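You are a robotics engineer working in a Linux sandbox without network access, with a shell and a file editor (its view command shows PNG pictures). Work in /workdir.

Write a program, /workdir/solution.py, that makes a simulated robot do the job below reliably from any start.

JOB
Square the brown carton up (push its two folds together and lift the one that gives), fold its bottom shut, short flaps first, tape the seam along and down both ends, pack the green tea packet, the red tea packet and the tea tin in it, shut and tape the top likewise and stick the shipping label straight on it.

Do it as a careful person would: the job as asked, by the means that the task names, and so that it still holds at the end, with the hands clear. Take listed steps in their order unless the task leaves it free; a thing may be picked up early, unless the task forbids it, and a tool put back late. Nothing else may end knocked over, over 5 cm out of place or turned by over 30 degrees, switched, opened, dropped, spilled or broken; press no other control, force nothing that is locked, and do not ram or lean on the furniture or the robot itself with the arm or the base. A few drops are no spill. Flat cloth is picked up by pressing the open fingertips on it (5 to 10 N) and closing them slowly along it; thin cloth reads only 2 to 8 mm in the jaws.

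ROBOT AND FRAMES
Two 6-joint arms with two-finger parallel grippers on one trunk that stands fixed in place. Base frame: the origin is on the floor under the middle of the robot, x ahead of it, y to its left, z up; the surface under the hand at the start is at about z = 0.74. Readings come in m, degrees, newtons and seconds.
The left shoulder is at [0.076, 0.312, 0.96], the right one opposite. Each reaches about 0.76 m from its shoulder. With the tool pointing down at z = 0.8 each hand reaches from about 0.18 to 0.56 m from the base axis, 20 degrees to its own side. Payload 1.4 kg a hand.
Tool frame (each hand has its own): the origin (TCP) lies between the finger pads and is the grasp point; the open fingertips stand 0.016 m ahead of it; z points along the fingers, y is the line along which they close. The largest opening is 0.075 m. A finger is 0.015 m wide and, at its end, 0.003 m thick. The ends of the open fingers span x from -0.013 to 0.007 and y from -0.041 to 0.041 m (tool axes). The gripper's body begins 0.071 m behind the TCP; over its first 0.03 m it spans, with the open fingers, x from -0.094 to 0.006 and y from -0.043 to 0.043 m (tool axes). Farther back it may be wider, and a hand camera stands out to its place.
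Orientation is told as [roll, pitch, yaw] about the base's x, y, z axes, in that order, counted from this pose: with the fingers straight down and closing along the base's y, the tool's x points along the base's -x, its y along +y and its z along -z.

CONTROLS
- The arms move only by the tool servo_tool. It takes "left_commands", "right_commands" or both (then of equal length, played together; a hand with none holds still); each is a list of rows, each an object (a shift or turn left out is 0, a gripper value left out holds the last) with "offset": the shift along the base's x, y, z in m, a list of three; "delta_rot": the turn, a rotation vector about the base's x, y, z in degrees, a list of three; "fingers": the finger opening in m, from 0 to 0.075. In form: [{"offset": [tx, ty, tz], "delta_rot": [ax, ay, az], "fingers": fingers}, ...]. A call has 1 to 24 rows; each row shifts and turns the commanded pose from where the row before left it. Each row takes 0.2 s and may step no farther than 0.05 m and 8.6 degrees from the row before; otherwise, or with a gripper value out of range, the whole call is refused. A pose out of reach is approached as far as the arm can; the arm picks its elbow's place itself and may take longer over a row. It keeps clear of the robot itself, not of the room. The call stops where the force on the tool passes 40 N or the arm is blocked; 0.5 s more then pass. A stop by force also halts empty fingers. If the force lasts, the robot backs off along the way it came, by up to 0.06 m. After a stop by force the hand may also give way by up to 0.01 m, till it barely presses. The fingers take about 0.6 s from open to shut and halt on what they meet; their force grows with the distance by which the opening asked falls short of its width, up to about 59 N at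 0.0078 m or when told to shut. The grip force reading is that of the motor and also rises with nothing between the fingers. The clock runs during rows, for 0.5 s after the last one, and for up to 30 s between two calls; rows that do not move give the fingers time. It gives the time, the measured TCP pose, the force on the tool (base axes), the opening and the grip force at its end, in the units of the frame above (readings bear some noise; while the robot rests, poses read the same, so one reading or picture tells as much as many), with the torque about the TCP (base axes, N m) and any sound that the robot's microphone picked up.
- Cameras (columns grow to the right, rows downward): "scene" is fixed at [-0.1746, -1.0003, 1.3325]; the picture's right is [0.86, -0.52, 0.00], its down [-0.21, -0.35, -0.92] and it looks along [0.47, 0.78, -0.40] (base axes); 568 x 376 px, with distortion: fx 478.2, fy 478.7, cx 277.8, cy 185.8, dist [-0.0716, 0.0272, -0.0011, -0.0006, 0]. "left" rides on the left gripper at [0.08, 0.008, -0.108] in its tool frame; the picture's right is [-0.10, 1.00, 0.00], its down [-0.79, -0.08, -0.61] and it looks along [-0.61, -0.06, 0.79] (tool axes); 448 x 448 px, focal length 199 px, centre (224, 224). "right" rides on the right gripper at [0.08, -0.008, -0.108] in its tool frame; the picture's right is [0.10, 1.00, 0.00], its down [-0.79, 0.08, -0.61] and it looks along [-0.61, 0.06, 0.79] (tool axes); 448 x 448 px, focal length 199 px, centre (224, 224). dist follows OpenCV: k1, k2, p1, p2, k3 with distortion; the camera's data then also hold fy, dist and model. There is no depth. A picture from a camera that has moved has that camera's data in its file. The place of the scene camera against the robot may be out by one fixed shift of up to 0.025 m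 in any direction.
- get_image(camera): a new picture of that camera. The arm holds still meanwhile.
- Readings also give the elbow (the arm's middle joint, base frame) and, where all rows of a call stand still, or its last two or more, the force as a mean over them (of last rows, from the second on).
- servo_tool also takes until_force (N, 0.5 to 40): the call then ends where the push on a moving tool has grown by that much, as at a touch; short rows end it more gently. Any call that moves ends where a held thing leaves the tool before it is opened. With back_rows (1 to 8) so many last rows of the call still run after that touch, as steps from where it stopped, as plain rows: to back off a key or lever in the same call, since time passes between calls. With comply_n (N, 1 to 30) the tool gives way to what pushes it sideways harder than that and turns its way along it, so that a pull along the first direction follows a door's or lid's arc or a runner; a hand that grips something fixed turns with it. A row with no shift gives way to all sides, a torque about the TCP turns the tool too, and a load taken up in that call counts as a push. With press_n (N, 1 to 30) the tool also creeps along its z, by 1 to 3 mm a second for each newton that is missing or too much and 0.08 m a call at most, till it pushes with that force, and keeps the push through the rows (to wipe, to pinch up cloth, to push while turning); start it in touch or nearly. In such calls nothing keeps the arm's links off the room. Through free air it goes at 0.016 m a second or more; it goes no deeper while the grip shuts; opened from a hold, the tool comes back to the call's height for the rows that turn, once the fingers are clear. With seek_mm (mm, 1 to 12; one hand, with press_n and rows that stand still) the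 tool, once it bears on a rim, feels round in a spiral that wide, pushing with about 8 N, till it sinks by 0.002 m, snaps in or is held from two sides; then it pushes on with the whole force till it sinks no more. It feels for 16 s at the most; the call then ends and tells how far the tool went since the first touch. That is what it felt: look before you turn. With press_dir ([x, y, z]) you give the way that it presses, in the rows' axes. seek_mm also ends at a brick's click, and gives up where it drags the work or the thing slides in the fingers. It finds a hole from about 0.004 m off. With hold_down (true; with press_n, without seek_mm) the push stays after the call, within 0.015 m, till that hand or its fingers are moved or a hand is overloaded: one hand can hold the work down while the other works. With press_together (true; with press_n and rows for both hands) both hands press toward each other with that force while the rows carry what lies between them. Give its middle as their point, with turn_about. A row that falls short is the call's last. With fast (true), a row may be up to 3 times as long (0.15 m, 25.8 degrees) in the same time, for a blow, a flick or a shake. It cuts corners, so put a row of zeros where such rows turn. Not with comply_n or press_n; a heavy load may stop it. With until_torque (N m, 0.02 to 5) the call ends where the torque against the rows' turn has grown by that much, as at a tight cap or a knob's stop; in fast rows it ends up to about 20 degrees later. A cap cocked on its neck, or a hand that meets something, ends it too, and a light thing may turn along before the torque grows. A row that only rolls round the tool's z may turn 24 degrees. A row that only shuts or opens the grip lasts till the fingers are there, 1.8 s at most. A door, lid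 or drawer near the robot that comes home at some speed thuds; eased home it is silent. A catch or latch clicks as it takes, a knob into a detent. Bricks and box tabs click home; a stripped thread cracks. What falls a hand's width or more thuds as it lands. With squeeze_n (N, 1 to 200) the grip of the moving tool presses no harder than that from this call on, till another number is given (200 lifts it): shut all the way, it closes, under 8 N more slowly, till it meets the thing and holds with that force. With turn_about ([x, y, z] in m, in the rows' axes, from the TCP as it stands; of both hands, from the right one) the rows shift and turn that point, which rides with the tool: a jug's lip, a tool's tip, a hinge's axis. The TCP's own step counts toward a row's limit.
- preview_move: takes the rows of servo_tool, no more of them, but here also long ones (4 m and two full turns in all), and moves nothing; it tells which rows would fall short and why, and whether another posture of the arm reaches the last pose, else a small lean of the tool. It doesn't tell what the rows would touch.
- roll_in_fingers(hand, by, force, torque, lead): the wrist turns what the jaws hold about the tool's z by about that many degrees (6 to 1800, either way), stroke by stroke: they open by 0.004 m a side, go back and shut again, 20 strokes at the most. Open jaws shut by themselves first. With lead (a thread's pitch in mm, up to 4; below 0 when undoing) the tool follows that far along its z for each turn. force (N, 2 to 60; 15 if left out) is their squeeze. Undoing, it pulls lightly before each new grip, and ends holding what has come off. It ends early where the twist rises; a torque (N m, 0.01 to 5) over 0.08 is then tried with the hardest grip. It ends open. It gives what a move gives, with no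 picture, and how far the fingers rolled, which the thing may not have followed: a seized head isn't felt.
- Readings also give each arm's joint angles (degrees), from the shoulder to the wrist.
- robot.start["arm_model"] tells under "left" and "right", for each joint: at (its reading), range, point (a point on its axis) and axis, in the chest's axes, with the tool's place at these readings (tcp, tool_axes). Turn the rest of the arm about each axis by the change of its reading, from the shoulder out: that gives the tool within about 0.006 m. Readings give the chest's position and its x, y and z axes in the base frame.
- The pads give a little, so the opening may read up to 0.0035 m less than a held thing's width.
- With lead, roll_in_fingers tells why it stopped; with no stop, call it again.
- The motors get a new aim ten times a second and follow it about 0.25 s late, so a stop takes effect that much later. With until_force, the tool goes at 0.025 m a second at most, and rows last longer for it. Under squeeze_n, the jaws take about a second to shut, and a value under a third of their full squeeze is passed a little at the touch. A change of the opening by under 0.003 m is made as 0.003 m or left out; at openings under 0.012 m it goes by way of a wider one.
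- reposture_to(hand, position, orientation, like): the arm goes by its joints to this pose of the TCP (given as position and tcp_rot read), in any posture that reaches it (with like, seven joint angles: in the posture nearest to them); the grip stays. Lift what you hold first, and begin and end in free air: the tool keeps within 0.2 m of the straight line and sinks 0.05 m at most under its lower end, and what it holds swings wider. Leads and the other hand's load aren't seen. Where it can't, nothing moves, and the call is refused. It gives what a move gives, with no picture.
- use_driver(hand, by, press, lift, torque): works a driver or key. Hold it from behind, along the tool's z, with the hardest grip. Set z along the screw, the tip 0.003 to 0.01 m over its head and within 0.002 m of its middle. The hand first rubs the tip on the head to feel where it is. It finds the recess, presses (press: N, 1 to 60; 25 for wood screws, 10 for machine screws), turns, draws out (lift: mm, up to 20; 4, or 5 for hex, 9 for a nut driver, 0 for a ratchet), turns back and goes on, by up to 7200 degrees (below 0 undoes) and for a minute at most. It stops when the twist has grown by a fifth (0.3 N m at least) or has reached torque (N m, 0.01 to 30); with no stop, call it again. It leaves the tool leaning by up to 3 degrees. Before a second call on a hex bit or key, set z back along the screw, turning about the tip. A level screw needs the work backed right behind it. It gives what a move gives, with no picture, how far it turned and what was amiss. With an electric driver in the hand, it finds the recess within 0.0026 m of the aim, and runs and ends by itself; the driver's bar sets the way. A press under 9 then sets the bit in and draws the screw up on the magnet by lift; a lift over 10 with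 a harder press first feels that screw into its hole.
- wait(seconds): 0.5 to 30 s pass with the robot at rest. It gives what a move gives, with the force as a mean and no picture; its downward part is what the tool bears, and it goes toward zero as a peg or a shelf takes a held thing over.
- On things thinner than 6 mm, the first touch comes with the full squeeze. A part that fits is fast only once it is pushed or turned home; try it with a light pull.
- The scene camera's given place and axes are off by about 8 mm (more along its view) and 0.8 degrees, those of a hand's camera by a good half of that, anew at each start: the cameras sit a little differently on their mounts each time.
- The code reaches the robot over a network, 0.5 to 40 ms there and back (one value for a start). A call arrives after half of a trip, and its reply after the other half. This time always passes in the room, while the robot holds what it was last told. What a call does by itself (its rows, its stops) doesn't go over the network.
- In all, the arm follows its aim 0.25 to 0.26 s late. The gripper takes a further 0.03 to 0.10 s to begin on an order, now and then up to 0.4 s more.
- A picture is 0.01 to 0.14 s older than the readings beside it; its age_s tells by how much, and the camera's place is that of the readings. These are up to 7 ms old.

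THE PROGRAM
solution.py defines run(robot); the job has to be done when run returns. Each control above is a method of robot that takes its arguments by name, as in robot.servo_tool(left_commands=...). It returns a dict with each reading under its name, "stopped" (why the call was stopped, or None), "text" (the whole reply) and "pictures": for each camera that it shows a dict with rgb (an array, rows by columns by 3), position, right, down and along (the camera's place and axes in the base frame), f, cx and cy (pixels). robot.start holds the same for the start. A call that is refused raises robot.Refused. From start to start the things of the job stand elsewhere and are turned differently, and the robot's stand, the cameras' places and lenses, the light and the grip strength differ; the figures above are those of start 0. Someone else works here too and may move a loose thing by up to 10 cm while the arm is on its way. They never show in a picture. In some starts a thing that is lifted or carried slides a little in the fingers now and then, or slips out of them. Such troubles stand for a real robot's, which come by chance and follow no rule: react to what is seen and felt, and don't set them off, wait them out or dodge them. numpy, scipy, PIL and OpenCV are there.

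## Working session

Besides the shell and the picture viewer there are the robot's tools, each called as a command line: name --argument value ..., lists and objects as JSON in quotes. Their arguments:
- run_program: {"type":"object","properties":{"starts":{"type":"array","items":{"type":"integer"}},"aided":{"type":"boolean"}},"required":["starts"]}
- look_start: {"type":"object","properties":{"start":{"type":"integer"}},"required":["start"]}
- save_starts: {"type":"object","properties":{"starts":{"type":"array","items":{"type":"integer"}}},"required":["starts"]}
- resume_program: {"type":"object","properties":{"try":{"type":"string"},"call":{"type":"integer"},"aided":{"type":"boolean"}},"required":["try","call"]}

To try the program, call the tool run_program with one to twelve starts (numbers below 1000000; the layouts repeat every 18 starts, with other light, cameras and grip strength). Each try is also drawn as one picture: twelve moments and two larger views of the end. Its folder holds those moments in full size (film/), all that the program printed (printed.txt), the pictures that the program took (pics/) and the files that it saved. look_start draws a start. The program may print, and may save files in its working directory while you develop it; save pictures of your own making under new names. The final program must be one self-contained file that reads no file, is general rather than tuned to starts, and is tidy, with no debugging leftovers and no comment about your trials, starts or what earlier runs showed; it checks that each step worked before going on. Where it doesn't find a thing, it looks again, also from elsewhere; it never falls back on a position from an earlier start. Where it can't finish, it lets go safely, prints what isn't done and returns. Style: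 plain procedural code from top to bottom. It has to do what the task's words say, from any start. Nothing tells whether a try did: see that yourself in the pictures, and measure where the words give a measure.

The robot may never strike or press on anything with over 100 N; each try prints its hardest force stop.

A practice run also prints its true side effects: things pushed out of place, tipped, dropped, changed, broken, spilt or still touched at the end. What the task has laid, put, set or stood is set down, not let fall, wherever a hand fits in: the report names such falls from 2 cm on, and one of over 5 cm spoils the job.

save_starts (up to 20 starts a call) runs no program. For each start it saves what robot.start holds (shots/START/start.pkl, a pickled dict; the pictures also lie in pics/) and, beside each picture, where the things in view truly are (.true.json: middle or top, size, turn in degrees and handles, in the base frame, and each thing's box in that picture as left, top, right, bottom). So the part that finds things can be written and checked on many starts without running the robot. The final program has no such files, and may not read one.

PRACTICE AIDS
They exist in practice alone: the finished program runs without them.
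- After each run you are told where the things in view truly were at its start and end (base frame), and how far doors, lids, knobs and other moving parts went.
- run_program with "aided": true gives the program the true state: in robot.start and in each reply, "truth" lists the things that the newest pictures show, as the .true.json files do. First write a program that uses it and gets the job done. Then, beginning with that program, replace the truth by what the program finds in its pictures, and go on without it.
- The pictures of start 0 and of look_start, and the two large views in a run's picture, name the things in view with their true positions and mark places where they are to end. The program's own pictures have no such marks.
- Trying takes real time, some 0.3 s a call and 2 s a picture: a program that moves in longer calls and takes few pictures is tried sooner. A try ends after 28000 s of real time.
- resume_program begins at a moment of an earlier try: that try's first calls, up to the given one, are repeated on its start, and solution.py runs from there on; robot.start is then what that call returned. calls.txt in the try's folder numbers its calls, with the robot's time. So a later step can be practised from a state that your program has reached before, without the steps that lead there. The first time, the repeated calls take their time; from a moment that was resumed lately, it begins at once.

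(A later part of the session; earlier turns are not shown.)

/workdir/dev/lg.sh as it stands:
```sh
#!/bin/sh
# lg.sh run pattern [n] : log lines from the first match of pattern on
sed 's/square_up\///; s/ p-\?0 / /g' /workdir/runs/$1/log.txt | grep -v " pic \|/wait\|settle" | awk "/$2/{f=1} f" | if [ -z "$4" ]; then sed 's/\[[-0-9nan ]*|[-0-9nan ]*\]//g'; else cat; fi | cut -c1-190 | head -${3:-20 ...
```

run_program --starts '[0,4,5,9]' --aided true

```text
start 0: the program ran to its end; ended at 156 s after 103 calls; force stops 0; side effects: order carton is still touched; order carton right is still touched; order carton left is still touched; picture: runs/050_start0/film.png
truly, at the start (base frame, m): brown carton middle [0.43, -0.141, 0.742], turned -91.0 degrees; tea packet middle [0.379, 0.246, 0.768], turned -91.0 degrees; brown carton inside top [0.385, -0.141, 0.818], turned -91.0 degrees; tea packet middle [0.376, 0.084, 0.768], turned -91.0 degrees; tea tin middle [0.378, 0.165, 0.768], turned -91.0 degrees; shipping label middle [0.548, 0.162, 0.823], turned -91.0 degrees; brown carton left bottom flap middle [0.345, -0.11, 0.748], turned to 0.0 degrees (shut 90.0, open 0.0); brown carton front bottom flap middle [0.341, -0.14, 0.742], turned to 0.0 degrees (shut 90.0, open 0.0); brown carton left wall middle [0.43, -0.111, 0.748], turned to 2.0 degrees (shut 90.0, open 0.0); brown carton back bottom flap middle [0.339, -0.29, 0.751], turned to 0.0 degrees (shut 90.0, open 0.0); brown carton left top flap middle [0.515, -0.112, 0.748], turned to 0.0 degrees (shut 90.0, open 0.0); brown carton back wall middle [0.427, -0.291, 0.751], turned to 178.0 degrees (shut 90.0, open 0.0); brown carton right bottom flap middle [0.342, -0.32, 0.744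], turned to -0.0 degrees (shut 90.0, open 0.0); brown carton front top flap middle [0.519, -0.143, 0.742], turned to 0.0 degrees (shut 90.0, open 0.0); brown carton right wall middle [0.427, -0.321, 0.744], turned to 2.0 degrees (shut 90.0, open 0.0); brown carton back top flap middle [0.516, -0.292, 0.751], turned to 0.0 degrees (shut 90.0, open 0.0)
truly, at the end (base frame, m): brown carton middle [0.358, -0.128, 0.971], turned -117.0 degrees; tea packet middle [0.379, 0.246, 0.768], turned -91.0 degrees; tea packet middle [0.373, 0.09, 0.768], turned -86.0 degrees; tea tin middle [0.378, 0.165, 0.768], turned -91.0 degrees; shipping label middle [0.548, 0.162, 0.823], turned -91.0 degrees; brown carton right wall middle [0.374, -0.23, 0.963], turned to 114.8 degrees (shut 90.0, open 0.0); brown carton right bottom flap middle [0.427, -0.227, 1.03], turned to -0.0 degrees (shut 90.0, open 0.0); brown carton left wall middle [0.461, -0.052, 0.885], turned to 114.8 degrees (shut 90.0, open 0.0); brown carton left bottom flap middle [0.515, -0.05, 0.951], turned to 0.8 degrees (shut 90.0, open 0.0); brown carton right top flap middle [0.321, -0.233, 0.897], turned to -0.0 degrees (shut 90.0, open 0.0); brown carton front bottom flap middle [0.414, -0.125, 1.04], turned to 0.1 degrees (shut 90.0, open 0.0); brown carton left top flap middle [0.408, -0.055, 0.819], turned to 0.0 degrees (shut 90.0, open 0.0); brown carton back wall middle [0.477, -0.154, 0.877], turned to 65.2 degrees (shut 90.0, open 0.0); brown carton back bottom flap middle [0.532, -0.15, 0.946], turned to -0.0 degrees (shut 90.0, open 0.0); brown carton front top flap middle [0.303, -0.132, 0.902], turned to 0.0 degrees (shut 90.0, open 0.0); brown carton back top flap middle [0.421, -0.157, 0.808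], turned to 0.1 degrees (shut 90.0, open 0.0)
truly, parts that move: brown carton left bottom flap turns from 90 (shut) to 0 (open) degrees: 0 at the start, 0 to 0.8 on the way, 0.8 at the end; brown carton front bottom flap turns from 90 (shut) to 0 (open) degrees: 0 at the start, 0 to 0.1 on the way, 0.1 at the end; brown carton left wall turns from 90 (shut) to 0 (open) degrees: 2 at the start, 2 to 115.5 on the way, 114.8 at the end; brown carton back bottom flap turns from 90 (shut) to 0 (open) degrees: 0 at the start, 0 to 0 on the way, -0 at the end; brown carton left top flap turns from 90 (shut) to 0 (open) degrees: 0 at the start, 0 to 0 on the way, 0 at the end; brown carton back wall turns from 90 (shut) to 0 (open) degrees: 178 at the start, 64.5 to 178 on the way, 65.2 at the end; brown carton right bottom flap turns from 90 (shut) to 0 (open) degrees: -0 at the start, -0 to -0 on the way, -0 at the end; brown carton front top flap turns from 90 (shut) to 0 (open) degrees: 0 at the start, 0 to 0 on the way, 0 at the end
Could not square the carton up: the arm was stopped: stopped in row 1 (right hand): the arm was blocked; the commanded pose is now the measured one.
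Could not square the carton up: the carton was not found.
Could not square the carton up: the carton was not found.

start 4: the program ran to its end; ended at 277 s after 214 calls; force stops 2, the hardest at 54 N; side effects: order carton right is still touched; picture: runs/050_start4/film.png
truly, at the start (base frame, m): tea packet middle [0.468, 0.041, 0.768], turned -87.0 degrees; brown carton inside top [0.496, -0.276, 0.818], turned -103.0 degrees; tea packet middle [0.476, -0.121, 0.768], turned -87.0 degrees; tea tin middle [0.472, -0.04, 0.768], turned -87.0 degrees; shipping label middle [0.642, -0.032, 0.823], turned -87.0 degrees; brown carton left bottom flap middle [0.463, -0.238, 0.748], turned to 0.0 degrees (shut 90.0, open 0.0); brown carton front bottom flap middle [0.453, -0.266, 0.742], turned to 0.0 degrees (shut 90.0, open 0.0); brown carton back bottom flap middle [0.42, -0.413, 0.751], turned to 0.0 degrees (shut 90.0, open 0.0); brown carton left wall middle [0.546, -0.257, 0.748], turned to 2.0 degrees (shut 90.0, open 0.0); brown carton right bottom flap middle [0.417, -0.443, 0.744], turned to -0.0 degrees (shut 90.0, open 0.0); brown carton back wall middle [0.506, -0.432, 0.751], turned to 178.0 degrees (shut 90.0, open 0.0); brown carton right wall middle [0.5, -0.462, 0.744], turned to 2.0 degrees (shut 90.0, open 0.0); brown carton left top flap middle [0.629, -0.275, 0.748], turned to 0.0 degrees (shut 90.0, open 0.0); tea towel middle [0.579, 0.196, 0.768], its own corners [[0.587, 0.295, 0.749], [0.687, 0.252, 0.745], [0.643, 0.196, 0.775], [0.463, 0.204, 0.745]], 17% lying open; brown carton front top flap middle [0.626, -0.305, 0.742], turned to 0.0 degrees (shut 90.0, open 0.0); parts board middle [0.572, -0.035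, 0.744], turned -87.0 degrees
truly, at the end (base frame, m): tea packet middle [0.468, 0.041, 0.768], turned -87.0 degrees; brown carton inside top [0.467, -0.254, 0.84], turned -101.0 degrees; tea packet middle [0.464, -0.092, 0.768], turned -89.0 degrees; tea tin middle [0.472, -0.04, 0.768], turned -87.0 degrees; shipping label middle [0.642, -0.032, 0.823], turned -87.0 degrees; brown carton left wall middle [0.52, -0.219, 0.807], turned to 42.9 degrees (shut 90.0, open 0.0); brown carton left bottom flap middle [0.437, -0.202, 0.806], turned to 0.6 degrees (shut 90.0, open 0.0); brown carton right wall middle [0.479, -0.423, 0.851], turned to 42.9 degrees (shut 90.0, open 0.0); brown carton back wall middle [0.491, -0.362, 0.893], turned to 137.1 degrees (shut 90.0, open 0.0); brown carton right bottom flap middle [0.396, -0.406, 0.851], turned to -0.1 degrees (shut 90.0, open 0.0); brown carton left top flap middle [0.603, -0.236, 0.807], turned to -0.1 degrees (shut 90.0, open 0.0); brown carton back bottom flap middle [0.404, -0.344, 0.893], turned to 0.0 degrees (shut 90.0, open 0.0); brown carton right top flap middle [0.562, -0.44, 0.851], turned to 0.0 degrees (shut 90.0, open 0.0); brown carton front bottom flap middle [0.421, -0.262, 0.765], turned to 0.4 degrees (shut 90.0, open 0.0); brown carton back top flap middle [0.578, -0.379, 0.893], turned to 0.1 degrees (shut 90.0, open 0.0); parts board middle [0.572, -0.035, 0.744], turned -87.0 degrees
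truly, parts that move: brown carton left bottom flap turns from 90 (shut) to 0 (open) degrees: 0 at the start, 0 to 1.7 on the way, 0.6 at the end; brown carton front bottom flap turns from 90 (shut) to 0 (open) degrees: 0 at the start, 0 to 0.6 on the way, 0.4 at the end; brown carton back bottom flap turns from 90 (shut) to 0 (open) degrees: 0 at the start, 0 to 0 on the way, 0 at the end; brown carton left wall turns from 90 (shut) to 0 (open) degrees: 2 at the start, 2 to 85.4 on the way, 42.9 at the end; brown carton right bottom flap turns from 90 (shut) to 0 (open) degrees: -0 at the start, -0.1 to 0.1 on the way, -0.1 at the end; brown carton back wall turns from 90 (shut) to 0 (open) degrees: 178 at the start, 94.6 to 178 on the way, 137.1 at the end; brown carton right wall turns from 90 (shut) to 0 (open) degrees: 2 at the start, 2 to 85.4 on the way, 42.9 at the end; brown carton left top flap turns from 90 (shut) to 0 (open) degrees: 0 at the start, -0.1 to 0 on the way, -0.1 at the end
Could not square the carton up: the arm was stopped: stopped in row 6 (left hand): the force on the tool passed its limit at 54 N (the readings are from after the stop); the commanded pose is now the measured one.
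Could not square the carton up: the carton was not found.
Could not square the carton up: the arm was stopped: stopped in row 6 (left hand): the force on the tool passed its limit at 47 N (the readings are from after the stop); the commanded pose is now the measured one.

start 5: the program ran to its end; ended at 187 s after 138 calls; force stops 0; side effects: order carton is still touched; order carton left is still touched; order carton back is still touched; picture: runs/050_start5/film.png
truly, at the start (base frame, m): tea packet middle [0.38, 0.232, 0.768], turned -90.0 degrees; brown carton inside top [0.45, -0.124, 0.818], turned -83.0 degrees; tea packet middle [0.38, 0.07, 0.768], turned -90.0 degrees; tea tin middle [0.38, 0.151, 0.768], turned -90.0 degrees; shipping label middle [0.55, 0.151, 0.823], turned -90.0 degrees; brown carton left bottom flap middle [0.407, -0.099, 0.748], turned to 0.0 degrees (shut 90.0, open 0.0); brown carton front bottom flap middle [0.407, -0.129, 0.742], turned to 0.0 degrees (shut 90.0, open 0.0); parts board middle [0.48, 0.151, 0.744], turned -90.0 degrees; brown carton left wall middle [0.491, -0.089, 0.748], turned to 2.0 degrees (shut 90.0, open 0.0); brown carton back bottom flap middle [0.424, -0.278, 0.751], turned to 0.0 degrees (shut 90.0, open 0.0); brown carton right bottom flap middle [0.431, -0.307, 0.744], turned to -0.0 degrees (shut 90.0, open 0.0); label feeder middle [0.576, 0.151, 0.785], turned -90.0 degrees; brown carton back wall middle [0.512, -0.267, 0.751], turned to 178.0 degrees (shut 90.0, open 0.0); brown carton left top flap middle [0.576, -0.079, 0.748], turned to 0.0 degrees (shut 90.0, open 0.0); brown carton right wall middle [0.516, -0.298, 0.744], turned to 2.0 degrees (shut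 90.0, open 0.0); tea towel middle [0.479, 0.396, 0.768], its own corners [[0.487, 0.495, 0.749], [0.587, 0.452, 0.745], [0.543, 0.396, 0.775], [0.363, 0.404, 0.745]], 17% lying open
truly, at the end (base frame, m): brown carton middle [0.425, -0.09, 0.788], turned -90.0 degrees; tea packet middle [0.38, 0.232, 0.768], turned -90.0 degrees; brown carton inside top [0.382, -0.09, 0.866], turned -90.0 degrees; tea packet middle [0.379, 0.072, 0.768], turned -89.0 degrees; tea tin middle [0.38, 0.151, 0.768], turned -90.0 degrees; shipping label middle [0.55, 0.151, 0.823], turned -90.0 degrees; brown carton right wall middle [0.425, -0.27, 0.796], turned to 5.2 degrees (shut 90.0, open 0.0); brown carton left wall middle [0.425, -0.06, 0.798], turned to 5.2 degrees (shut 90.0, open 0.0); brown carton back wall middle [0.425, -0.239, 0.806], turned to 174.8 degrees (shut 90.0, open 0.0); brown carton left bottom flap middle [0.34, -0.059, 0.801], turned to -0.8 degrees (shut 90.0, open 0.0); brown carton right bottom flap middle [0.34, -0.27, 0.797], turned to 0.1 degrees (shut 90.0, open 0.0); brown carton right top flap middle [0.51, -0.27, 0.794], turned to 0.0 degrees (shut 90.0, open 0.0); brown carton left top flap middle [0.51, -0.06, 0.797], turned to -0.2 degrees (shut 90.0, open 0.0); brown carton back bottom flap middle [0.336, -0.239, 0.808], turned to 0.3 degrees (shut 90.0, open 0.0); brown carton front bottom flap middle [0.336, -0.09, 0.79], turned to 0.9 degrees (shut 90.0, open 0.0); brown carton back top flap middle [0.514, -0.24, 0.804], turned to 0.4 degrees (shut 90.0, open 0.0)
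truly, parts that move: brown carton left bottom flap turns from 90 (shut) to 0 (open) degrees: 0 at the start, -0.8 to 0 on the way, -0.8 at the end; brown carton front bottom flap turns from 90 (shut) to 0 (open) degrees: 0 at the start, 0 to 0.9 on the way, 0.9 at the end; brown carton left wall turns from 90 (shut) to 0 (open) degrees: 2 at the start, 2 to 5.6 on the way, 5.2 at the end; brown carton back bottom flap turns from 90 (shut) to 0 (open) degrees: 0 at the start, 0 to 0.4 on the way, 0.3 at the end; brown carton right bottom flap turns from 90 (shut) to 0 (open) degrees: -0 at the start, -0.1 to 0.1 on the way, 0.1 at the end; brown carton back wall turns from 90 (shut) to 0 (open) degrees: 178 at the start, 174.4 to 178 on the way, 174.8 at the end; brown carton left top flap turns from 90 (shut) to 0 (open) degrees: 0 at the start, -0.2 to 0 on the way, -0.2 at the end; brown carton right wall turns from 90 (shut) to 0 (open) degrees: 2 at the start, 2 to 5.6 on the way, 5.2 at the end
Could not square the carton up: the arm was stopped: stopped in row 1 (right hand): the arm was blocked; the commanded pose is now the measured one.
Could not square the carton up: the carton was not found.
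Could not square the carton up: the arm was stopped: stopped in row 1 (right hand): the arm was blocked; the commanded pose is now the measured one.

start 9: the program ran to its end; ended at 204 s after 143 calls; force stops 2, the hardest at 45 N; side effects: none; picture: runs/050_start9/film.png
truly, at the start (base frame, m): tea packet middle [0.606, -0.044, 0.768], turned 82.0 degrees; brown carton inside top [0.449, -0.223, 0.818], turned -85.0 degrees; tea packet middle [0.628, 0.116, 0.768], turned 82.0 degrees; tea tin middle [0.617, 0.036, 0.768], turned 82.0 degrees; shipping label middle [0.449, 0.06, 0.823], turned 82.0 degrees; brown carton left bottom flap middle [0.406, -0.197, 0.748], turned to 0.0 degrees (shut 90.0, open 0.0); brown carton front bottom flap middle [0.405, -0.227, 0.742], turned to 0.0 degrees (shut 90.0, open 0.0); brown carton left wall middle [0.491, -0.19, 0.748], turned to 2.0 degrees (shut 90.0, open 0.0); brown carton back bottom flap middle [0.418, -0.377, 0.751], turned to 0.0 degrees (shut 90.0, open 0.0); brown carton right bottom flap middle [0.425, -0.406, 0.744], turned to -0.0 degrees (shut 90.0, open 0.0); brown carton back wall middle [0.507, -0.369, 0.751], turned to 178.0 degrees (shut 90.0, open 0.0); tea towel middle [0.529, 0.296, 0.768], its own corners [[0.537, 0.395, 0.749], [0.637, 0.352, 0.745], [0.593, 0.296, 0.775], [0.413, 0.304, 0.745]], 17% lying open; brown carton left top flap middle [0.576, -0.182, 0.748], turned to 0.0 degrees (shut 90.0, open 0.0); brown carton right wall middle [0.509, -0.399, 0.744], turned to 2.0 degrees (shut 90.0, open 0.0); brown carton front top flap middle [0.582, -0.212, 0.742], turned to 0.0 degrees (shut 90.0, open 0.0); label feeder middle [0.423, 0.063, 0.785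], turned 82.0 degrees
truly, at the end (base frame, m): brown carton middle [0.417, -0.162, 0.742], turned -92.0 degrees; tea packet middle [0.606, -0.043, 0.768], turned 82.0 degrees; brown carton inside top [0.372, -0.161, 0.818], turned -92.0 degrees; tea packet middle [0.628, 0.117, 0.768], turned 82.0 degrees; tea tin middle [0.617, 0.037, 0.768], turned 82.0 degrees; shipping label middle [0.449, 0.062, 0.823], turned 83.0 degrees; brown carton left wall middle [0.418, -0.122, 0.782], turned to 29.4 degrees (shut 90.0, open 0.0); brown carton right wall middle [0.41, -0.334, 0.779], turned to 29.4 degrees (shut 90.0, open 0.0); brown carton back wall middle [0.411, -0.293, 0.819], turned to 150.6 degrees (shut 90.0, open 0.0); brown carton left bottom flap middle [0.333, -0.119, 0.782], turned to 0.0 degrees (shut 90.0, open 0.0); label feeder middle [0.423, 0.065, 0.785], turned 83.0 degrees; brown carton right bottom flap middle [0.325, -0.33, 0.779], turned to -0.1 degrees (shut 90.0, open 0.0); brown carton left top flap middle [0.503, -0.125, 0.782], turned to 0.7 degrees (shut 90.0, open 0.0); brown carton back bottom flap middle [0.323, -0.289, 0.819], turned to 0.0 degrees (shut 90.0, open 0.0); brown carton right top flap middle [0.495, -0.337, 0.779], turned to -0.1 degrees (shut 90.0, open 0.0); brown carton back top flap middle [0.5, -0.296, 0.819], turned to 0.0 degrees (shut 90.0, open 0.0)
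truly, parts that move: brown carton left bottom flap turns from 90 (shut) to 0 (open) degrees: 0 at the start, 0 to 0 on the way, 0 at the end; brown carton front bottom flap turns from 90 (shut) to 0 (open) degrees: 0 at the start, 0 to 0.7 on the way, 0.6 at the end; brown carton left wall turns from 90 (shut) to 0 (open) degrees: 2 at the start, 2 to 85.3 on the way, 29.4 at the end; brown carton back bottom flap turns from 90 (shut) to 0 (open) degrees: 0 at the start, 0 to 0 on the way, 0 at the end; brown carton right bottom flap turns from 90 (shut) to 0 (open) degrees: -0 at the start, -0.1 to -0 on the way, -0.1 at the end; brown carton back wall turns from 90 (shut) to 0 (open) degrees: 178 at the start, 94.7 to 178 on the way, 150.6 at the end; brown carton left top flap turns from 90 (shut) to 0 (open) degrees: 0 at the start, 0 to 0.7 on the way, 0.7 at the end; brown carton right wall turns from 90 (shut) to 0 (open) degrees: 2 at the start, 2 to 85.3 on the way, 29.4 at the end
Could not square the carton up: the arm was stopped: stopped in row 6 (left hand): the force on the tool passed its limit at 45 N (the readings are from after the stop); the commanded pose is now the measured one.
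Could not square the carton up: the carton was not found.
Could not square the carton up: the arm was stopped: stopped in row 2 (left hand): the force on the tool passed its limit at 40 N (the readings are from after the stop); the commanded pose is now the measured one.
```

```bash
cd /workdir; for s in 0 5; do echo == $s; sh dev/lg.sh 050_start$s close_in 34 | cut -c1-170; done
```

```text
== 0
[71 117s] break_open/close_in/move l e=[-3 -2  1]/0 F=[0 2 2] g0 r e=[ 0  0 -1]/0 F=[-4  0  1] g0 (429 -190 746) r90 y89.7 w2.0 
[73 119s] break_open/close_in/move l e=[-5  6 -3]/1 F=[-1  5 20] g0 r e=[ 0  0 -1]/0 F=[-2  1  2] g0 (429 -190 746) r90 y89.7 w2.0 
[74 120s] break_open/close_in/move l e=[-6  4 -3]/2 F=[-3 10 17] g0 r e=[ 0 10 -2]/2 F=[ 4 -3 -2] g0 (430 -181 746) r90 y89.2 w2.0 
[75 121s] break_open/close_in/move l e=[-6  3 -2]/2 F=[-1 10 17] g0 r e=[-2  3  0]/1 F=[  3 -12  -3] g0 (429 -180 748) r90 y88.9 w2.0 
[76 122s] break_open/close_in/move l e=[-6  2 -1]/2 F=[-4 14 14] g0 r e=[2 2 1]/1 F=[  0 -16  -1] g0 (431 -180 750) r90 p1 y89.6 w2.0 
[77 123s] break_open/close_in/move l e=[-6  1 -1]/2 F=[-5 18 17] g0 r e=[1 1 2]/1 F=[  2 -17  -1] g0 (430 -180 751) r90 p1 y89.4 w2.0 
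[78 124s] break_open/close_in/move l e=[-6  0 -1]/2 F=[ 2 17 16] g0 r e=[4 2 1]/1 F=[  4 -24   1] g0 (432 -179 751) r90 y90.0 w5.7 
[79 125s] break_open/close_in/move l e=[-6  0 -1]/2 F=[ 0 22 15] g0 r e=[ 3  1 -2]/1 F=[  3 -29   0] g0 (432 -179 751) r90 y89.8 w5.3 
[80 126s] ##   STOP stopped in row 1 (right hand): the arm was blocked; the commanded pose is now the measured one
[80 126s] break_open/move l e=[ -5 -11  -1]/2 F=[0 6 6] g0 r e=[  4 -10 -11]/4 F=[ 2 -4  0] g0 (432 -179 751) r90 y89.9 w5.3 
[80 126s] ## PRINT Could not square the carton up: the arm was stopped: stopped in row 1 (right hand): the arm was blocked; the commanded pose is now the measured one.
[81 127s] back_off l e=[-3  5 46]/1 F=[ 0  1 -3] g0 (430 -176 773) r90 p-7 y90.6 w5.2 
[82 129s] back_off r e=[-3  2 49]/0 F=[ 0 -1 -3] g0 (428 -174 797) r91 p1 y90.4 w5.2 
[86 130s] ##   look carton False 0.16 (460 -129 756) r90 y86.8 w9.4  TRUE (427 -174 797) r91 p1 y90.2 w5.2  cpu2
[87 134s] at_walls/look/glance/travel/follow r e=[ 11 -30  -4]/8 F=[  0 -13   5] g0 (419 -113 868) r90 p29 y90.8 w5.2 
[89 135s] ##   look carton False 0.14 (470 54 746) r90 y92.5 w2.3  TRUE (418 -113 868) r91 p29 y90.6 w5.2  cpu2
[90 140s] at_walls/look/glance/travel/follow l e=[-3  3 -3]/1 F=[ 2  1 -3] g0 (418 -138 946) r139 p-16 y57.5 w115.5 
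[92 141s] ##   look carton False 0.19 (456 10 755) r90 y88.8 w8.9  TRUE (412 -142 925) r200 p24 y55.8 w114.7  cpu3
[92 141s] ## PRINT Could not square the carton up: the carton was not found.
[96 144s] ##   look carton False 0.07 (464 -36 818) r90 y102.3 w82.0  TRUE (412 -142 925) r200 p23 y55.9 w114.9  cpu2
[97 148s] at_walls/look/glance/travel/follow r e=[-2  1 -1]/0 F=[-4 -1 -1] g0 (419 -143 925) r201 p24 y60.1 w114.5 
[99 149s] ##   look carton False 0.06 (469 -42 817) r90 y99.4 w81.5  TRUE (419 -143 925) r201 p23 y59.8 w114.6  cpu2
[100 153s] at_walls/look/glance/travel/follow l e=[-2 -2  1]/0 F=[ 0  1 -3] g0 (417 -141 925) r212 p22 y63.2 w115.1 
[102 154s] ##   look carton False 0.08 (439 -67 817) r90 y88.6 w80.9  TRUE (417 -141 925) r213 p22 y63.3 w114.9  cpu3
[102 154s] ## PRINT Could not square the carton up: the carton was not found.
[102 154s] ## FAILED
[103 154s] ## end (418 -141 924) r213 p22 y63.5 w114.8 
== 5
[71 120s] break_open/close_in/move l e=[-1  1 -1]/1 F=[-1  0  2] g0 r e=[-4  0  1]/1 F=[-1  0  1] g0 (430 -186 746) r90 y92.3 w2.0 
[75 124s] break_open/close_in/move l e=[-5 10 -2]/2 F=[-2  4 20] g0 r e=[-1  1  0]/1 F=[-4  0  2] g0 (430 -186 746) r90 y92.3 w2.0 
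[76 125s] break_open/close_in/move l e=[-6  7 -2]/2 F=[-4 10 18] g0 r e=[ 1 10 -1]/2 F=[ 2 -1  0] g0 (429 -177 746) r90 y92.5 w2.0 
[77 126s] break_open/close_in/move l e=[-6  6 -1]/2 F=[-4 12 18] g0 r e=[-2  7 -1]/1 F=[  4 -10  -2] g0 (429 -173 747) r90 y91.8 w2.0 
[78 127s] break_open/close_in/move l e=[-6  5 -1]/2 F=[ 0 14 16] g0 r e=[-1  2  0]/1 F=[  4 -17  -2] g0 (429 -173 748) r90 y91.9 w2.0 
[79 128s] break_open/close_in/move l e=[-7  4 -1]/2 F=[-4 18 17] g0 r e=[1 1 0]/1 F=[  5 -21  -1] g0 (430 -172 749) r90 p1 y92.4 w2.0 
[80 129s] break_open/close_in/move l e=[-7  3  0]/2 F=[-5 22 14] g0 r e=[ 2  2 -1]/1 F=[  2 -22  -1] g0 (431 -172 749) r90 y92.5 w4.2 
[81 130s] break_open/close_in/move l e=[-7  2  1]/2 F=[ 3 21 14] g0 r e=[2 2 0]/1 F=[  4 -28   0] g0 (431 -172 751) r90 y92.5 w5.6 
[82 131s] ##   STOP stopped in row 1 (right hand): the arm was blocked; the commanded pose is now the measured one
[82 131s] break_open/move l e=[ -5 -12   1]/2 F=[1 5 5] g0 r e=[ 4 -9 -9]/4 F=[ 1 -3  0] g0 (431 -172 751) r90 y92.5 w5.5 
[82 131s] ## PRINT Could not square the carton up: the arm was stopped: stopped in row 1 (right hand): the arm was blocked; the commanded pose is now the measured one.
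[83 132s] back_off l e=[-4  3 46]/1 F=[ 0  1 -2] g0 (429 -169 773) r91 p-7 y93.3 w5.4 
[84 134s] back_off r e=[-2  1 49]/0 F=[ 0 -1 -2] g0 (427 -169 797) r91 y93.3 w5.4 
[88 135s] ##   look carton True 0.31 (427 -172 775) r90 y93.6 w24.6  TRUE (426 -169 798) r91 y93.2 w5.4  cpu2
[89 140s] e_up/crease/approach/travel/follow l e=[-3  1  4]/1 F=[-4  4  0] g0 (424 -171 813) r89 p-4 y94.1 w5.4 
[90 142s] e_up/crease/approach/travel/follow r e=[-2  5  3]/2 F=[-2  1  1] g50 (427 -171 746) r90 y95.3 w2.0 
[94 143s] ##   look carton False 0.29 (429 -162 775) r90 y95.2 w25.1  TRUE (427 -171 746) r90 y95.3 w2.0  cpu1
[95 145s] approach/look/glance/travel/follow r e=[-3  6  2]/2 F=[ 1 -1 -2] g50 (427 -171 746) r90 y95.3 w2.0 
[97 146s] ##   look carton False 0.24 (429 -167 775) r90 y95.5 w24.9  TRUE (427 -171 746) r90 y95.3 w2.0  cpu1
[98 149s] approach/look/glance/travel/follow l e=[ 0 -3  4]/1 F=[ 0  0 -1] g0 (427 -171 746) r90 y95.3 w2.0 
[100 150s] ##   look carton False 0.21 (428 -166 775) r90 y95.5 w24.8  TRUE (427 -171 746) r90 y95.3 w2.0  cpu1
[100 150s] ## PRINT Could not square the carton up: the carton was not found.
[104 152s] ##   look carton True 0.45 (429 -170 746) r90 y95.5 w1.9  TRUE (427 -171 746) r90 y95.3 w2.0  cpu2
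[105 156s] p/drag_flat/approach/travel/follow r e=[-3 -1  1]/1 F=[ 0 -1  1] g75 (427 -171 746) r90 y95.3 w2.0 
[109 157s] ##   look carton True 0.45 (430 -170 746) r90 y95.4 w1.9  TRUE (427 -171 746) r90 y95.3 w2.0  cpu1
[110 159s] drag_flat/move r e=[-5 -2  1]/1 F=[0 0 2] g75 (427 -171 746) r90 y95.3 w2.0 
[114 163s] drag_flat/move r e=[4 7 3]/2 F=[ 2  6 17] g75 (429 -175 747) r90 p-1 y91.5 w2.0 
[115 164s] drag_flat/move r e=[6 6 4]/2 F=[-2  3 10] g75 (430 -177 747) r90 p-2 y89.6 w2.0 
[116 165s] drag_flat/move r e=[-3 -2 -1]/2 F=[ 0  1 -3] g75 (429 -178 746) r90 y89.4 w2.0 
[120 166s] ##   look carton True 0.47 (432 -177 746) r90 y89.6 w1.9  TRUE (429 -178 746) r90 y89.4 w2.0  cpu1
[120 166s] ##   adapt 7.8 cpu2
[121 171s] /break_open/approach/travel/follow l e=[-2 -1  5]/1 F=[-5  1  1] g0 (429 -178 746) r90 y89.4 w2.0 
[122 173s] /break_open/approach/travel/follow r e=[-1  0  1]/1 F=[-4  2  0] g0 (429 -178 746) r90 y89.4 w2.0 
[126 174s] ##   look carton True 0.44 (430 -177 746) r90 y89.6 w2.1  TRUE (429 -178 746) r90 y89.4 w2.0  cpu1
```

```bash
cd /workdir; for s in 9; do echo == $s; sh dev/lg.sh 050_start$s close_in 30 | cut -c1-170; done
```

```text
== 9
[71 120s] break_open/close_in/move l e=[-2  1  0]/1 F=[0 1 1] g0 r e=[-2  1  1]/1 F=[-2  1  1] g0 (433 -283 746) r90 y92.2 w2.0 
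[73 122s] break_open/close_in/move l e=[-5  7 -3]/2 F=[-6  8 19] g0 r e=[1 0 1]/1 F=[-6  2  5] g0 (433 -283 746) r90 y92.2 w2.0 
[74 124s] break_open/close_in/move l e=[-7  4 -2]/2 F=[-2  7 19] g0 r e=[ 2 -5 -1]/2 F=[ 2 -8  6] g0 (433 -283 746) r90 y92.2 w2.0 
[75 124s] break_open/close_in/move l e=[-8  3 -2]/2 F=[-6 14 19] g0 r e=[-2 21 -2]/6 F=[-2 -3  1] g0 (432 -271 746) r90 y91.3 w2.0 
[76 126s] break_open/close_in/move l e=[-8  2 -1]/2 F=[-6 17 18] g0 r e=[ 8  3 -2]/3 F=[  0 -15  -1] g0 (436 -270 746) r90 y92.6 w2.0 
[77 127s] break_open/close_in/move l e=[-9  1  0]/2 F=[-3 18 18] g0 r e=[ 8  2 -1]/2 F=[  4 -20  -2] g0 (436 -270 748) r90 p1 y92.6 w2.0 
[78 128s] break_open/close_in/move l e=[-9  0  0]/2 F=[-6 22 14] g0 r e=[6 1 0]/2 F=[  4 -23  -2] g0 (435 -270 749) r90 p1 y92.3 w2.0 
[79 129s] break_open/close_in/move l e=[-10  -1   1]/2 F=[-3 23 15] g0 r e=[2 2 0]/1 F=[  2 -25   0] g0 (433 -270 751) r90 y91.6 w5.3 
[80 130s] break_open/move l e=[ -9 -12   2]/5 F=[2 2 7] g0 r e=[-3  2  0]/1 F=[  4 -21   0] g0 (429 -266 755) r90 y91.6 w8.5 
[81 131s] break_open/move l e=[ -9 -10   1]/5 F=[0 3 7] g0 r e=[-10  -1  -1]/2 F=[  2 -14  -1] g0 (426 -265 760) r90 y90.5 w12.6 
[82 132s] break_open/move l e=[-7 -7  0]/5 F=[-5  5  6] g0 r e=[-14  -4   0]/4 F=[  0 -10  -1] g0 (424 -262 769) r90 y89.9 w19.4 
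[83 133s] break_open/move l e=[-6 -7  0]/4 F=[0 2 7] g0 r e=[-12  -6   0]/4 F=[  1 -10   0] g0 (424 -259 777) r90 y89.9 w26.7 
[84 134s] break_open/move l e=[-6 -6 -1]/4 F=[-3  3  7] g0 r e=[-11 -13   0]/4 F=[  3 -11   3] g0 (425 -250 791) r90 y90.0 w39.5 
[85 135s] break_open/move l e=[-5 -5 -1]/4 F=[-2  1  8] g0 r e=[-10 -22   1]/6 F=[  2 -13  12] g0 (425 -239 803) r90 y90.0 w52.2 
[86 136s] break_open/move l e=[-5 -6  0]/4 F=[ 1 -4  3] g0 r e=[-18   4   1]/5 F=[ 4 -4  0] g0 (422 -212 818) r90 y88.6 w76.5 
[87 138s] break_open/move l e=[-4 -8  2]/3 F=[-4  1  0] g0 r e=[-16  -1  -1]/4 F=[ 4 -5  0] g0 (423 -200 824) r91 p1 y87.9 w85.3 
[88 141s] break_open/move r e=[-17  -8   5]/4 F=[ 0 -3  2] g0 (427 -263 774) r90 y89.9 w23.3 
[89 142s] break_open/move l e=[ -1 -13   3]/4 F=[  5 -11  -6] g0 r e=[-17  -3   4]/4 F=[-3  2  0] g0 (427 -264 773) r90 y90.0 w23.0 
[90 143s] break_open/withdraw/move l e=[ 5 -1 -1]/1 F=[ 3 -3 -1] g0 r e=[-16  -2   2]/4 F=[ 0  0 -2] g0 (427 -264 773) r90 y90.0 w23.0 
[94 144s] ##   look carton True 0.44 (435 -265 773) r90 y89.9 w23.7  TRUE (427 -264 773) r90 y90.0 w23.0  cpu2
[95 148s] e_up/crease/approach/travel/follow l e=[3 0 4]/1 F=[-4  4  0] g0 (427 -264 773) r90 y90.0 w23.0 
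[96 150s] e_up/crease/approach/travel/follow r e=[0 0 0]/0 F=[-5  4  0] g50 (427 -264 773) r90 y90.0 w23.0 
[100 151s] ##   look carton True 0.44 (436 -264 772) r90 y89.7 w22.9  TRUE (427 -264 773) r90 y90.0 w23.0  cpu1
[101 153s] crease/close_in/move l e=[-2  2  2]/1 F=[0 0 2] g0 r e=[0 2 1]/0 F=[0 0 2] g50 (427 -264 773) r90 y90.0 w23.0 
[105 157s] crease/close_in/move l e=[-7  7 -3]/2 F=[-2  3 21] g0 r e=[ 1 -1  3]/1 F=[-1  0  1] g50 (427 -264 773) r90 y90.0 w23.0 
[106 158s] crease/close_in/move l e=[-7  6 -2]/2 F=[ 0  5 20] g0 r e=[-4  7 -1]/2 F=[ 4 -2 -2] g50 (427 -257 771) r90 y88.9 w21.2 
[107 159s] crease/close_in/move l e=[-8  4 -2]/2 F=[-4 11 19] g0 r e=[-2  9  1]/2 F=[ 2 -6  1] g50 (428 -251 772) r90 y89.3 w22.6 
[108 160s] crease/move l e=[-7 -4  0]/2 F=[ 1  1 12] g0 r e=[ 3 -1 -1]/2 F=[  2 -16   6] g51 (431 -248 778) r90 y90.2 w27.2 
[109 161s] crease/move l e=[-5 -2 -1]/1 F=[-3  3 13] g0 r e=[ 6 -8 -2]/3 F=[  0 -14  10] g51 (432 -238 793) r90 y90.5 w41.0 
[110 162s] crease/move l e=[-4 -1 -1]/1 F=[ 0  0 14] g0 r e=[ 5 -7  1]/2 F=[  2 -20   9] g49 (432 -227 808) r89 p2 y91.0 w50.5 
```

```bash
cd /workdir; sh dev/lg.sh 050_start9 "^.110 " 7 | cut -c1-170; echo; sh dev/lg.sh 050_start4 "crease.close_in" 14 | cut -c1-170; sed -n 78,81p runs/050_start0/calls.txt | cut -c1-300
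```

```text
[110 162s] crease/move l e=[-4 -1 -1]/1 F=[ 0  0 14] g0 r e=[ 5 -7  1]/2 F=[  2 -20   9] g49 (432 -227 808) r89 p2 y91.0 w50.5 
[111 164s] crease/move l e=[-4 -2  0]/1 F=[-5  5  4] g0 r e=[ 4 -9  2]/3 F=[  3 -22  12] g56 (432 -213 817) r89 p2 y91.3 w63.2 
[112 166s] ##   STOP stopped in row 6 (left hand): the force on the tool passed its limit at 45 N (the readings are from after the 
[112 166s] crease/move l e=[ -7 117   0]/23 F=[3 2 7] g0 r e=[-6 71 -3]/3 F=[ 5 -5  1] g48 (426 -219 817) r90 p4 y87.9 w56.9 
[112 166s] ## PRINT Could not square the carton up: the arm was stopped: stopped in row 6 (left hand): the force on the tool passed its limit at 45 N (the readings are fr
[113 168s] back_off l e=[-11  15  37]/4 F=[ 0  2 -6] g0 (422 -214 829) r92 p-3 y90.5 w53.6 
[114 169s] back_off r e=[-1 -4 49]/0 F=[ 1  0 -3] g48 (421 -210 829) r90 p12 y90.9 w45.0 

[165 217s] crease/close_in/move l e=[-1  2 -3]/1 F=[-6  6  1] g0 r e=[-2  3  2]/1 F=[-1  1  1] g50 (492 -358 771) r90 y76.2 w21.6 
[169 220s] crease/close_in/move l e=[-9  4 -2]/3 F=[-6  5 19] g0 r e=[-2  0  0]/0 F=[-1 -1  2] g50 (492 -359 771) r90 y76.2 w21.4 
[170 222s] crease/close_in/move l e=[-10   2  -2]/3 F=[-9  9 19] g0 r e=[ 1  2 -2]/1 F=[-2 -2 -1] g50 (493 -357 770) r90 y76.3 w20.6 
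[171 222s] crease/close_in/move l e=[-10   1  -1]/3 F=[-9 11 18] g0 r e=[2 2 0]/1 F=[  1 -10   2] g50 (494 -357 770) r90 y76.6 w20.9 
[172 223s] crease/move l e=[-11   1  -1]/3 F=[-2  8 20] g0 r e=[ 1 -4 -4]/2 F=[ -2 -10   3] g50 (495 -355 775) r90 y76.8 w24.5 
[173 225s] crease/move l e=[-10   2  -1]/3 F=[-8 12 17] g0 r e=[2 4 9]/2 F=[  3 -10   5] g50 (498 -340 798) r90 y76.8 w46.4 
[174 226s] crease/move l e=[-10   3  -1]/3 F=[-3  6 18] g0 r e=[-5 -4  0]/1 F=[ -2 -12   6] g52 (497 -332 807) r90 p1 y75.6 w52.4 
[175 227s] crease/move l e=[-8  3  1]/3 F=[-8 12 11] g0 r e=[  4 -17   1]/4 F=[ -2 -19  11] g55 (506 -326 817) r90 p4 y78.5 w57.0 
[175 227s] ##   adapt 8.4 cpu1
[176 229s] ##   STOP stopped in row 6 (left hand): the force on the tool passed its limit at 54 N (the readings are from after the 
[176 229s] crease/move l e=[10 78  0]/22 F=[-10  15  22] g0 r e=[ 8 23 -4]/5 F=[ 1 -3  1] g50 (500 -333 816) r90 p6 y76.7 w48.1 
[176 229s] ## PRINT Could not square the carton up: the arm was stopped: stopped in row 6 (left hand): the force on the tool passed its limit at 54 N (the readings are fr
[177 231s] back_off l e=[-5  4 47]/3 F=[ 5 -7 -2] g0 (499 -329 816) r90 p7 y78.4 w44.5 
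[178 232s] back_off r e=[-5 -4 47]/0 F=[ 0  0 -3] g50 (499 -321 829) r90 p13 y77.7 w42.7 
78 124.0 s servo_tool
79 124.9 s servo_tool
80 125.6 s servo_tool
81 127.1 s servo_tool
```

```bash
cd /workdir; sed 's/\[[-0-9nan ]*|[-0-9nan ]*\]//g' runs/050_start4/notes.txt | cut -c1-150 | sed -n 3,24p; sh dev/lg.sh 050_start4 "drag_flat.move" 5 | cut -c1-150
```

```text
[48 91s]   look carton True 0.45 (528 -357 746) r90 p0 y77.6 w2.0  TRUE (523 -359 746) r90 p-0 y77.3 w2.0  cpu2
[53 97s]   look carton True 0.41 (529 -358 746) r90 p0 y77.6 w2.2  TRUE (523 -359 746) r90 p-0 y77.3 w2.0  cpu1
[64 107s]   look carton True 0.44 (491 -402 747) r90 p0 y78.6 w2.6  TRUE (485 -401 746) r90 p-0 y78.3 w2.0  cpu1
[69 110s]   look carton True 0.39 (491 -399 746) r90 p0 y78.8 w2.4  TRUE (485 -401 746) r90 p-0 y78.3 w2.0  cpu1
[80 120s]   look carton True 0.43 (491 -399 746) r90 p0 y79.9 w2.1  TRUE (485 -400 746) r90 p-0 y79.5 w2.0  cpu1
[85 123s]   look carton True 0.39 (491 -401 746) r90 p0 y79.6 w2.2  TRUE (485 -400 746) r90 p-0 y79.5 w2.0  cpu1
[96 132s]   look carton True 0.44 (491 -399 746) r90 p0 y80.4 w2.2  TRUE (485 -400 746) r90 p-0 y80.0 w2.0  cpu1
[96 132s]   adapt 18.2 cpu2
[103 146s]   look carton True 0.44 (491 -399 746) r90 p0 y80.3 w1.7  TRUE (485 -400 746) r90 p-0 y79.9 w2.0  cpu1
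[126 169s]   look carton True 0.43 (493 -377 746) r90 p0 y77.0 w1.7  TRUE (486 -377 746) r90 p-0 y76.9 w2.0  cpu2
[126 169s]   adapt 41.2 cpu2
[132 179s]   look carton True 0.45 (494 -376 746) r90 p0 y77.2 w1.9  TRUE (486 -377 746) r90 p-0 y76.9 w2.0  cpu1
[158 206s]   look carton True 0.42 (496 -358 774) r90 p0 y76.9 w24.2  TRUE (492 -358 771) r90 p0 y76.2 w21.6  cpu2
[158 206s]   adapt 67.0 cpu1
[164 215s]   look carton True 0.43 (498 -357 772) r90 p0 y76.8 w22.4  TRUE (492 -358 771) r90 p0 y76.2 w21.6  cpu1
[175 227s]   adapt 8.4 cpu1
[176 229s]   STOP stopped in row 6 (left hand): the force on the tool passed its limit at 54 N (the readings are from after the 
[176 229s] PRINT Could not square the carton up: the arm was stopped: stopped in row 6 (left hand): the force on the tool passed its limit at 54 N (th
[182 233s]   look carton False 0.14 (592 -324 807) r90 p0 y66.0 w57.7  TRUE (499 -321 829) r90 p13 y77.6 w42.7  cpu2
[185 238s]   look carton False 0.21 (515 -293 801) r90 p0 y86.4 w49.7  TRUE (492 -356 775) r90 p-0 y78.3 w24.6  cpu3
[188 244s]   look carton False 0.27 (497 -354 774) r90 p0 y78.6 w24.5  TRUE (492 -356 775) r90 p-0 y78.3 w24.6  cpu3
[188 244s] PRINT Could not square the carton up: the carton was not found.
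[54 99s] drag_flat/move r e=[-4 -1  3]/1 F=[-2  0  1] g75 (523 -359 746) r90 y77.3 w2.0 
[58 104s] drag_flat/move r e=[19  9  5]/5 F=[ 4  7 16] g74 (507 -386 747) r90 p-2 y79.6 w2.0 
[59 105s] drag_flat/move r e=[ 4 -3  5]/1 F=[ 4  1 10] g75 (491 -400 746) r90 y78.3 w2.0 
[60 106s] drag_flat/move r e=[-15  -6  -3]/3 F=[ 1  0 -2] g75 (485 -401 746) r90 y78.3 w2.0 
[64 107s] ##   look carton True 0.44 (491 -402 747) r90 y78.6 w2.6  TRUE (485 -401 746) r90 y78.3 w2.0  cpu1
```

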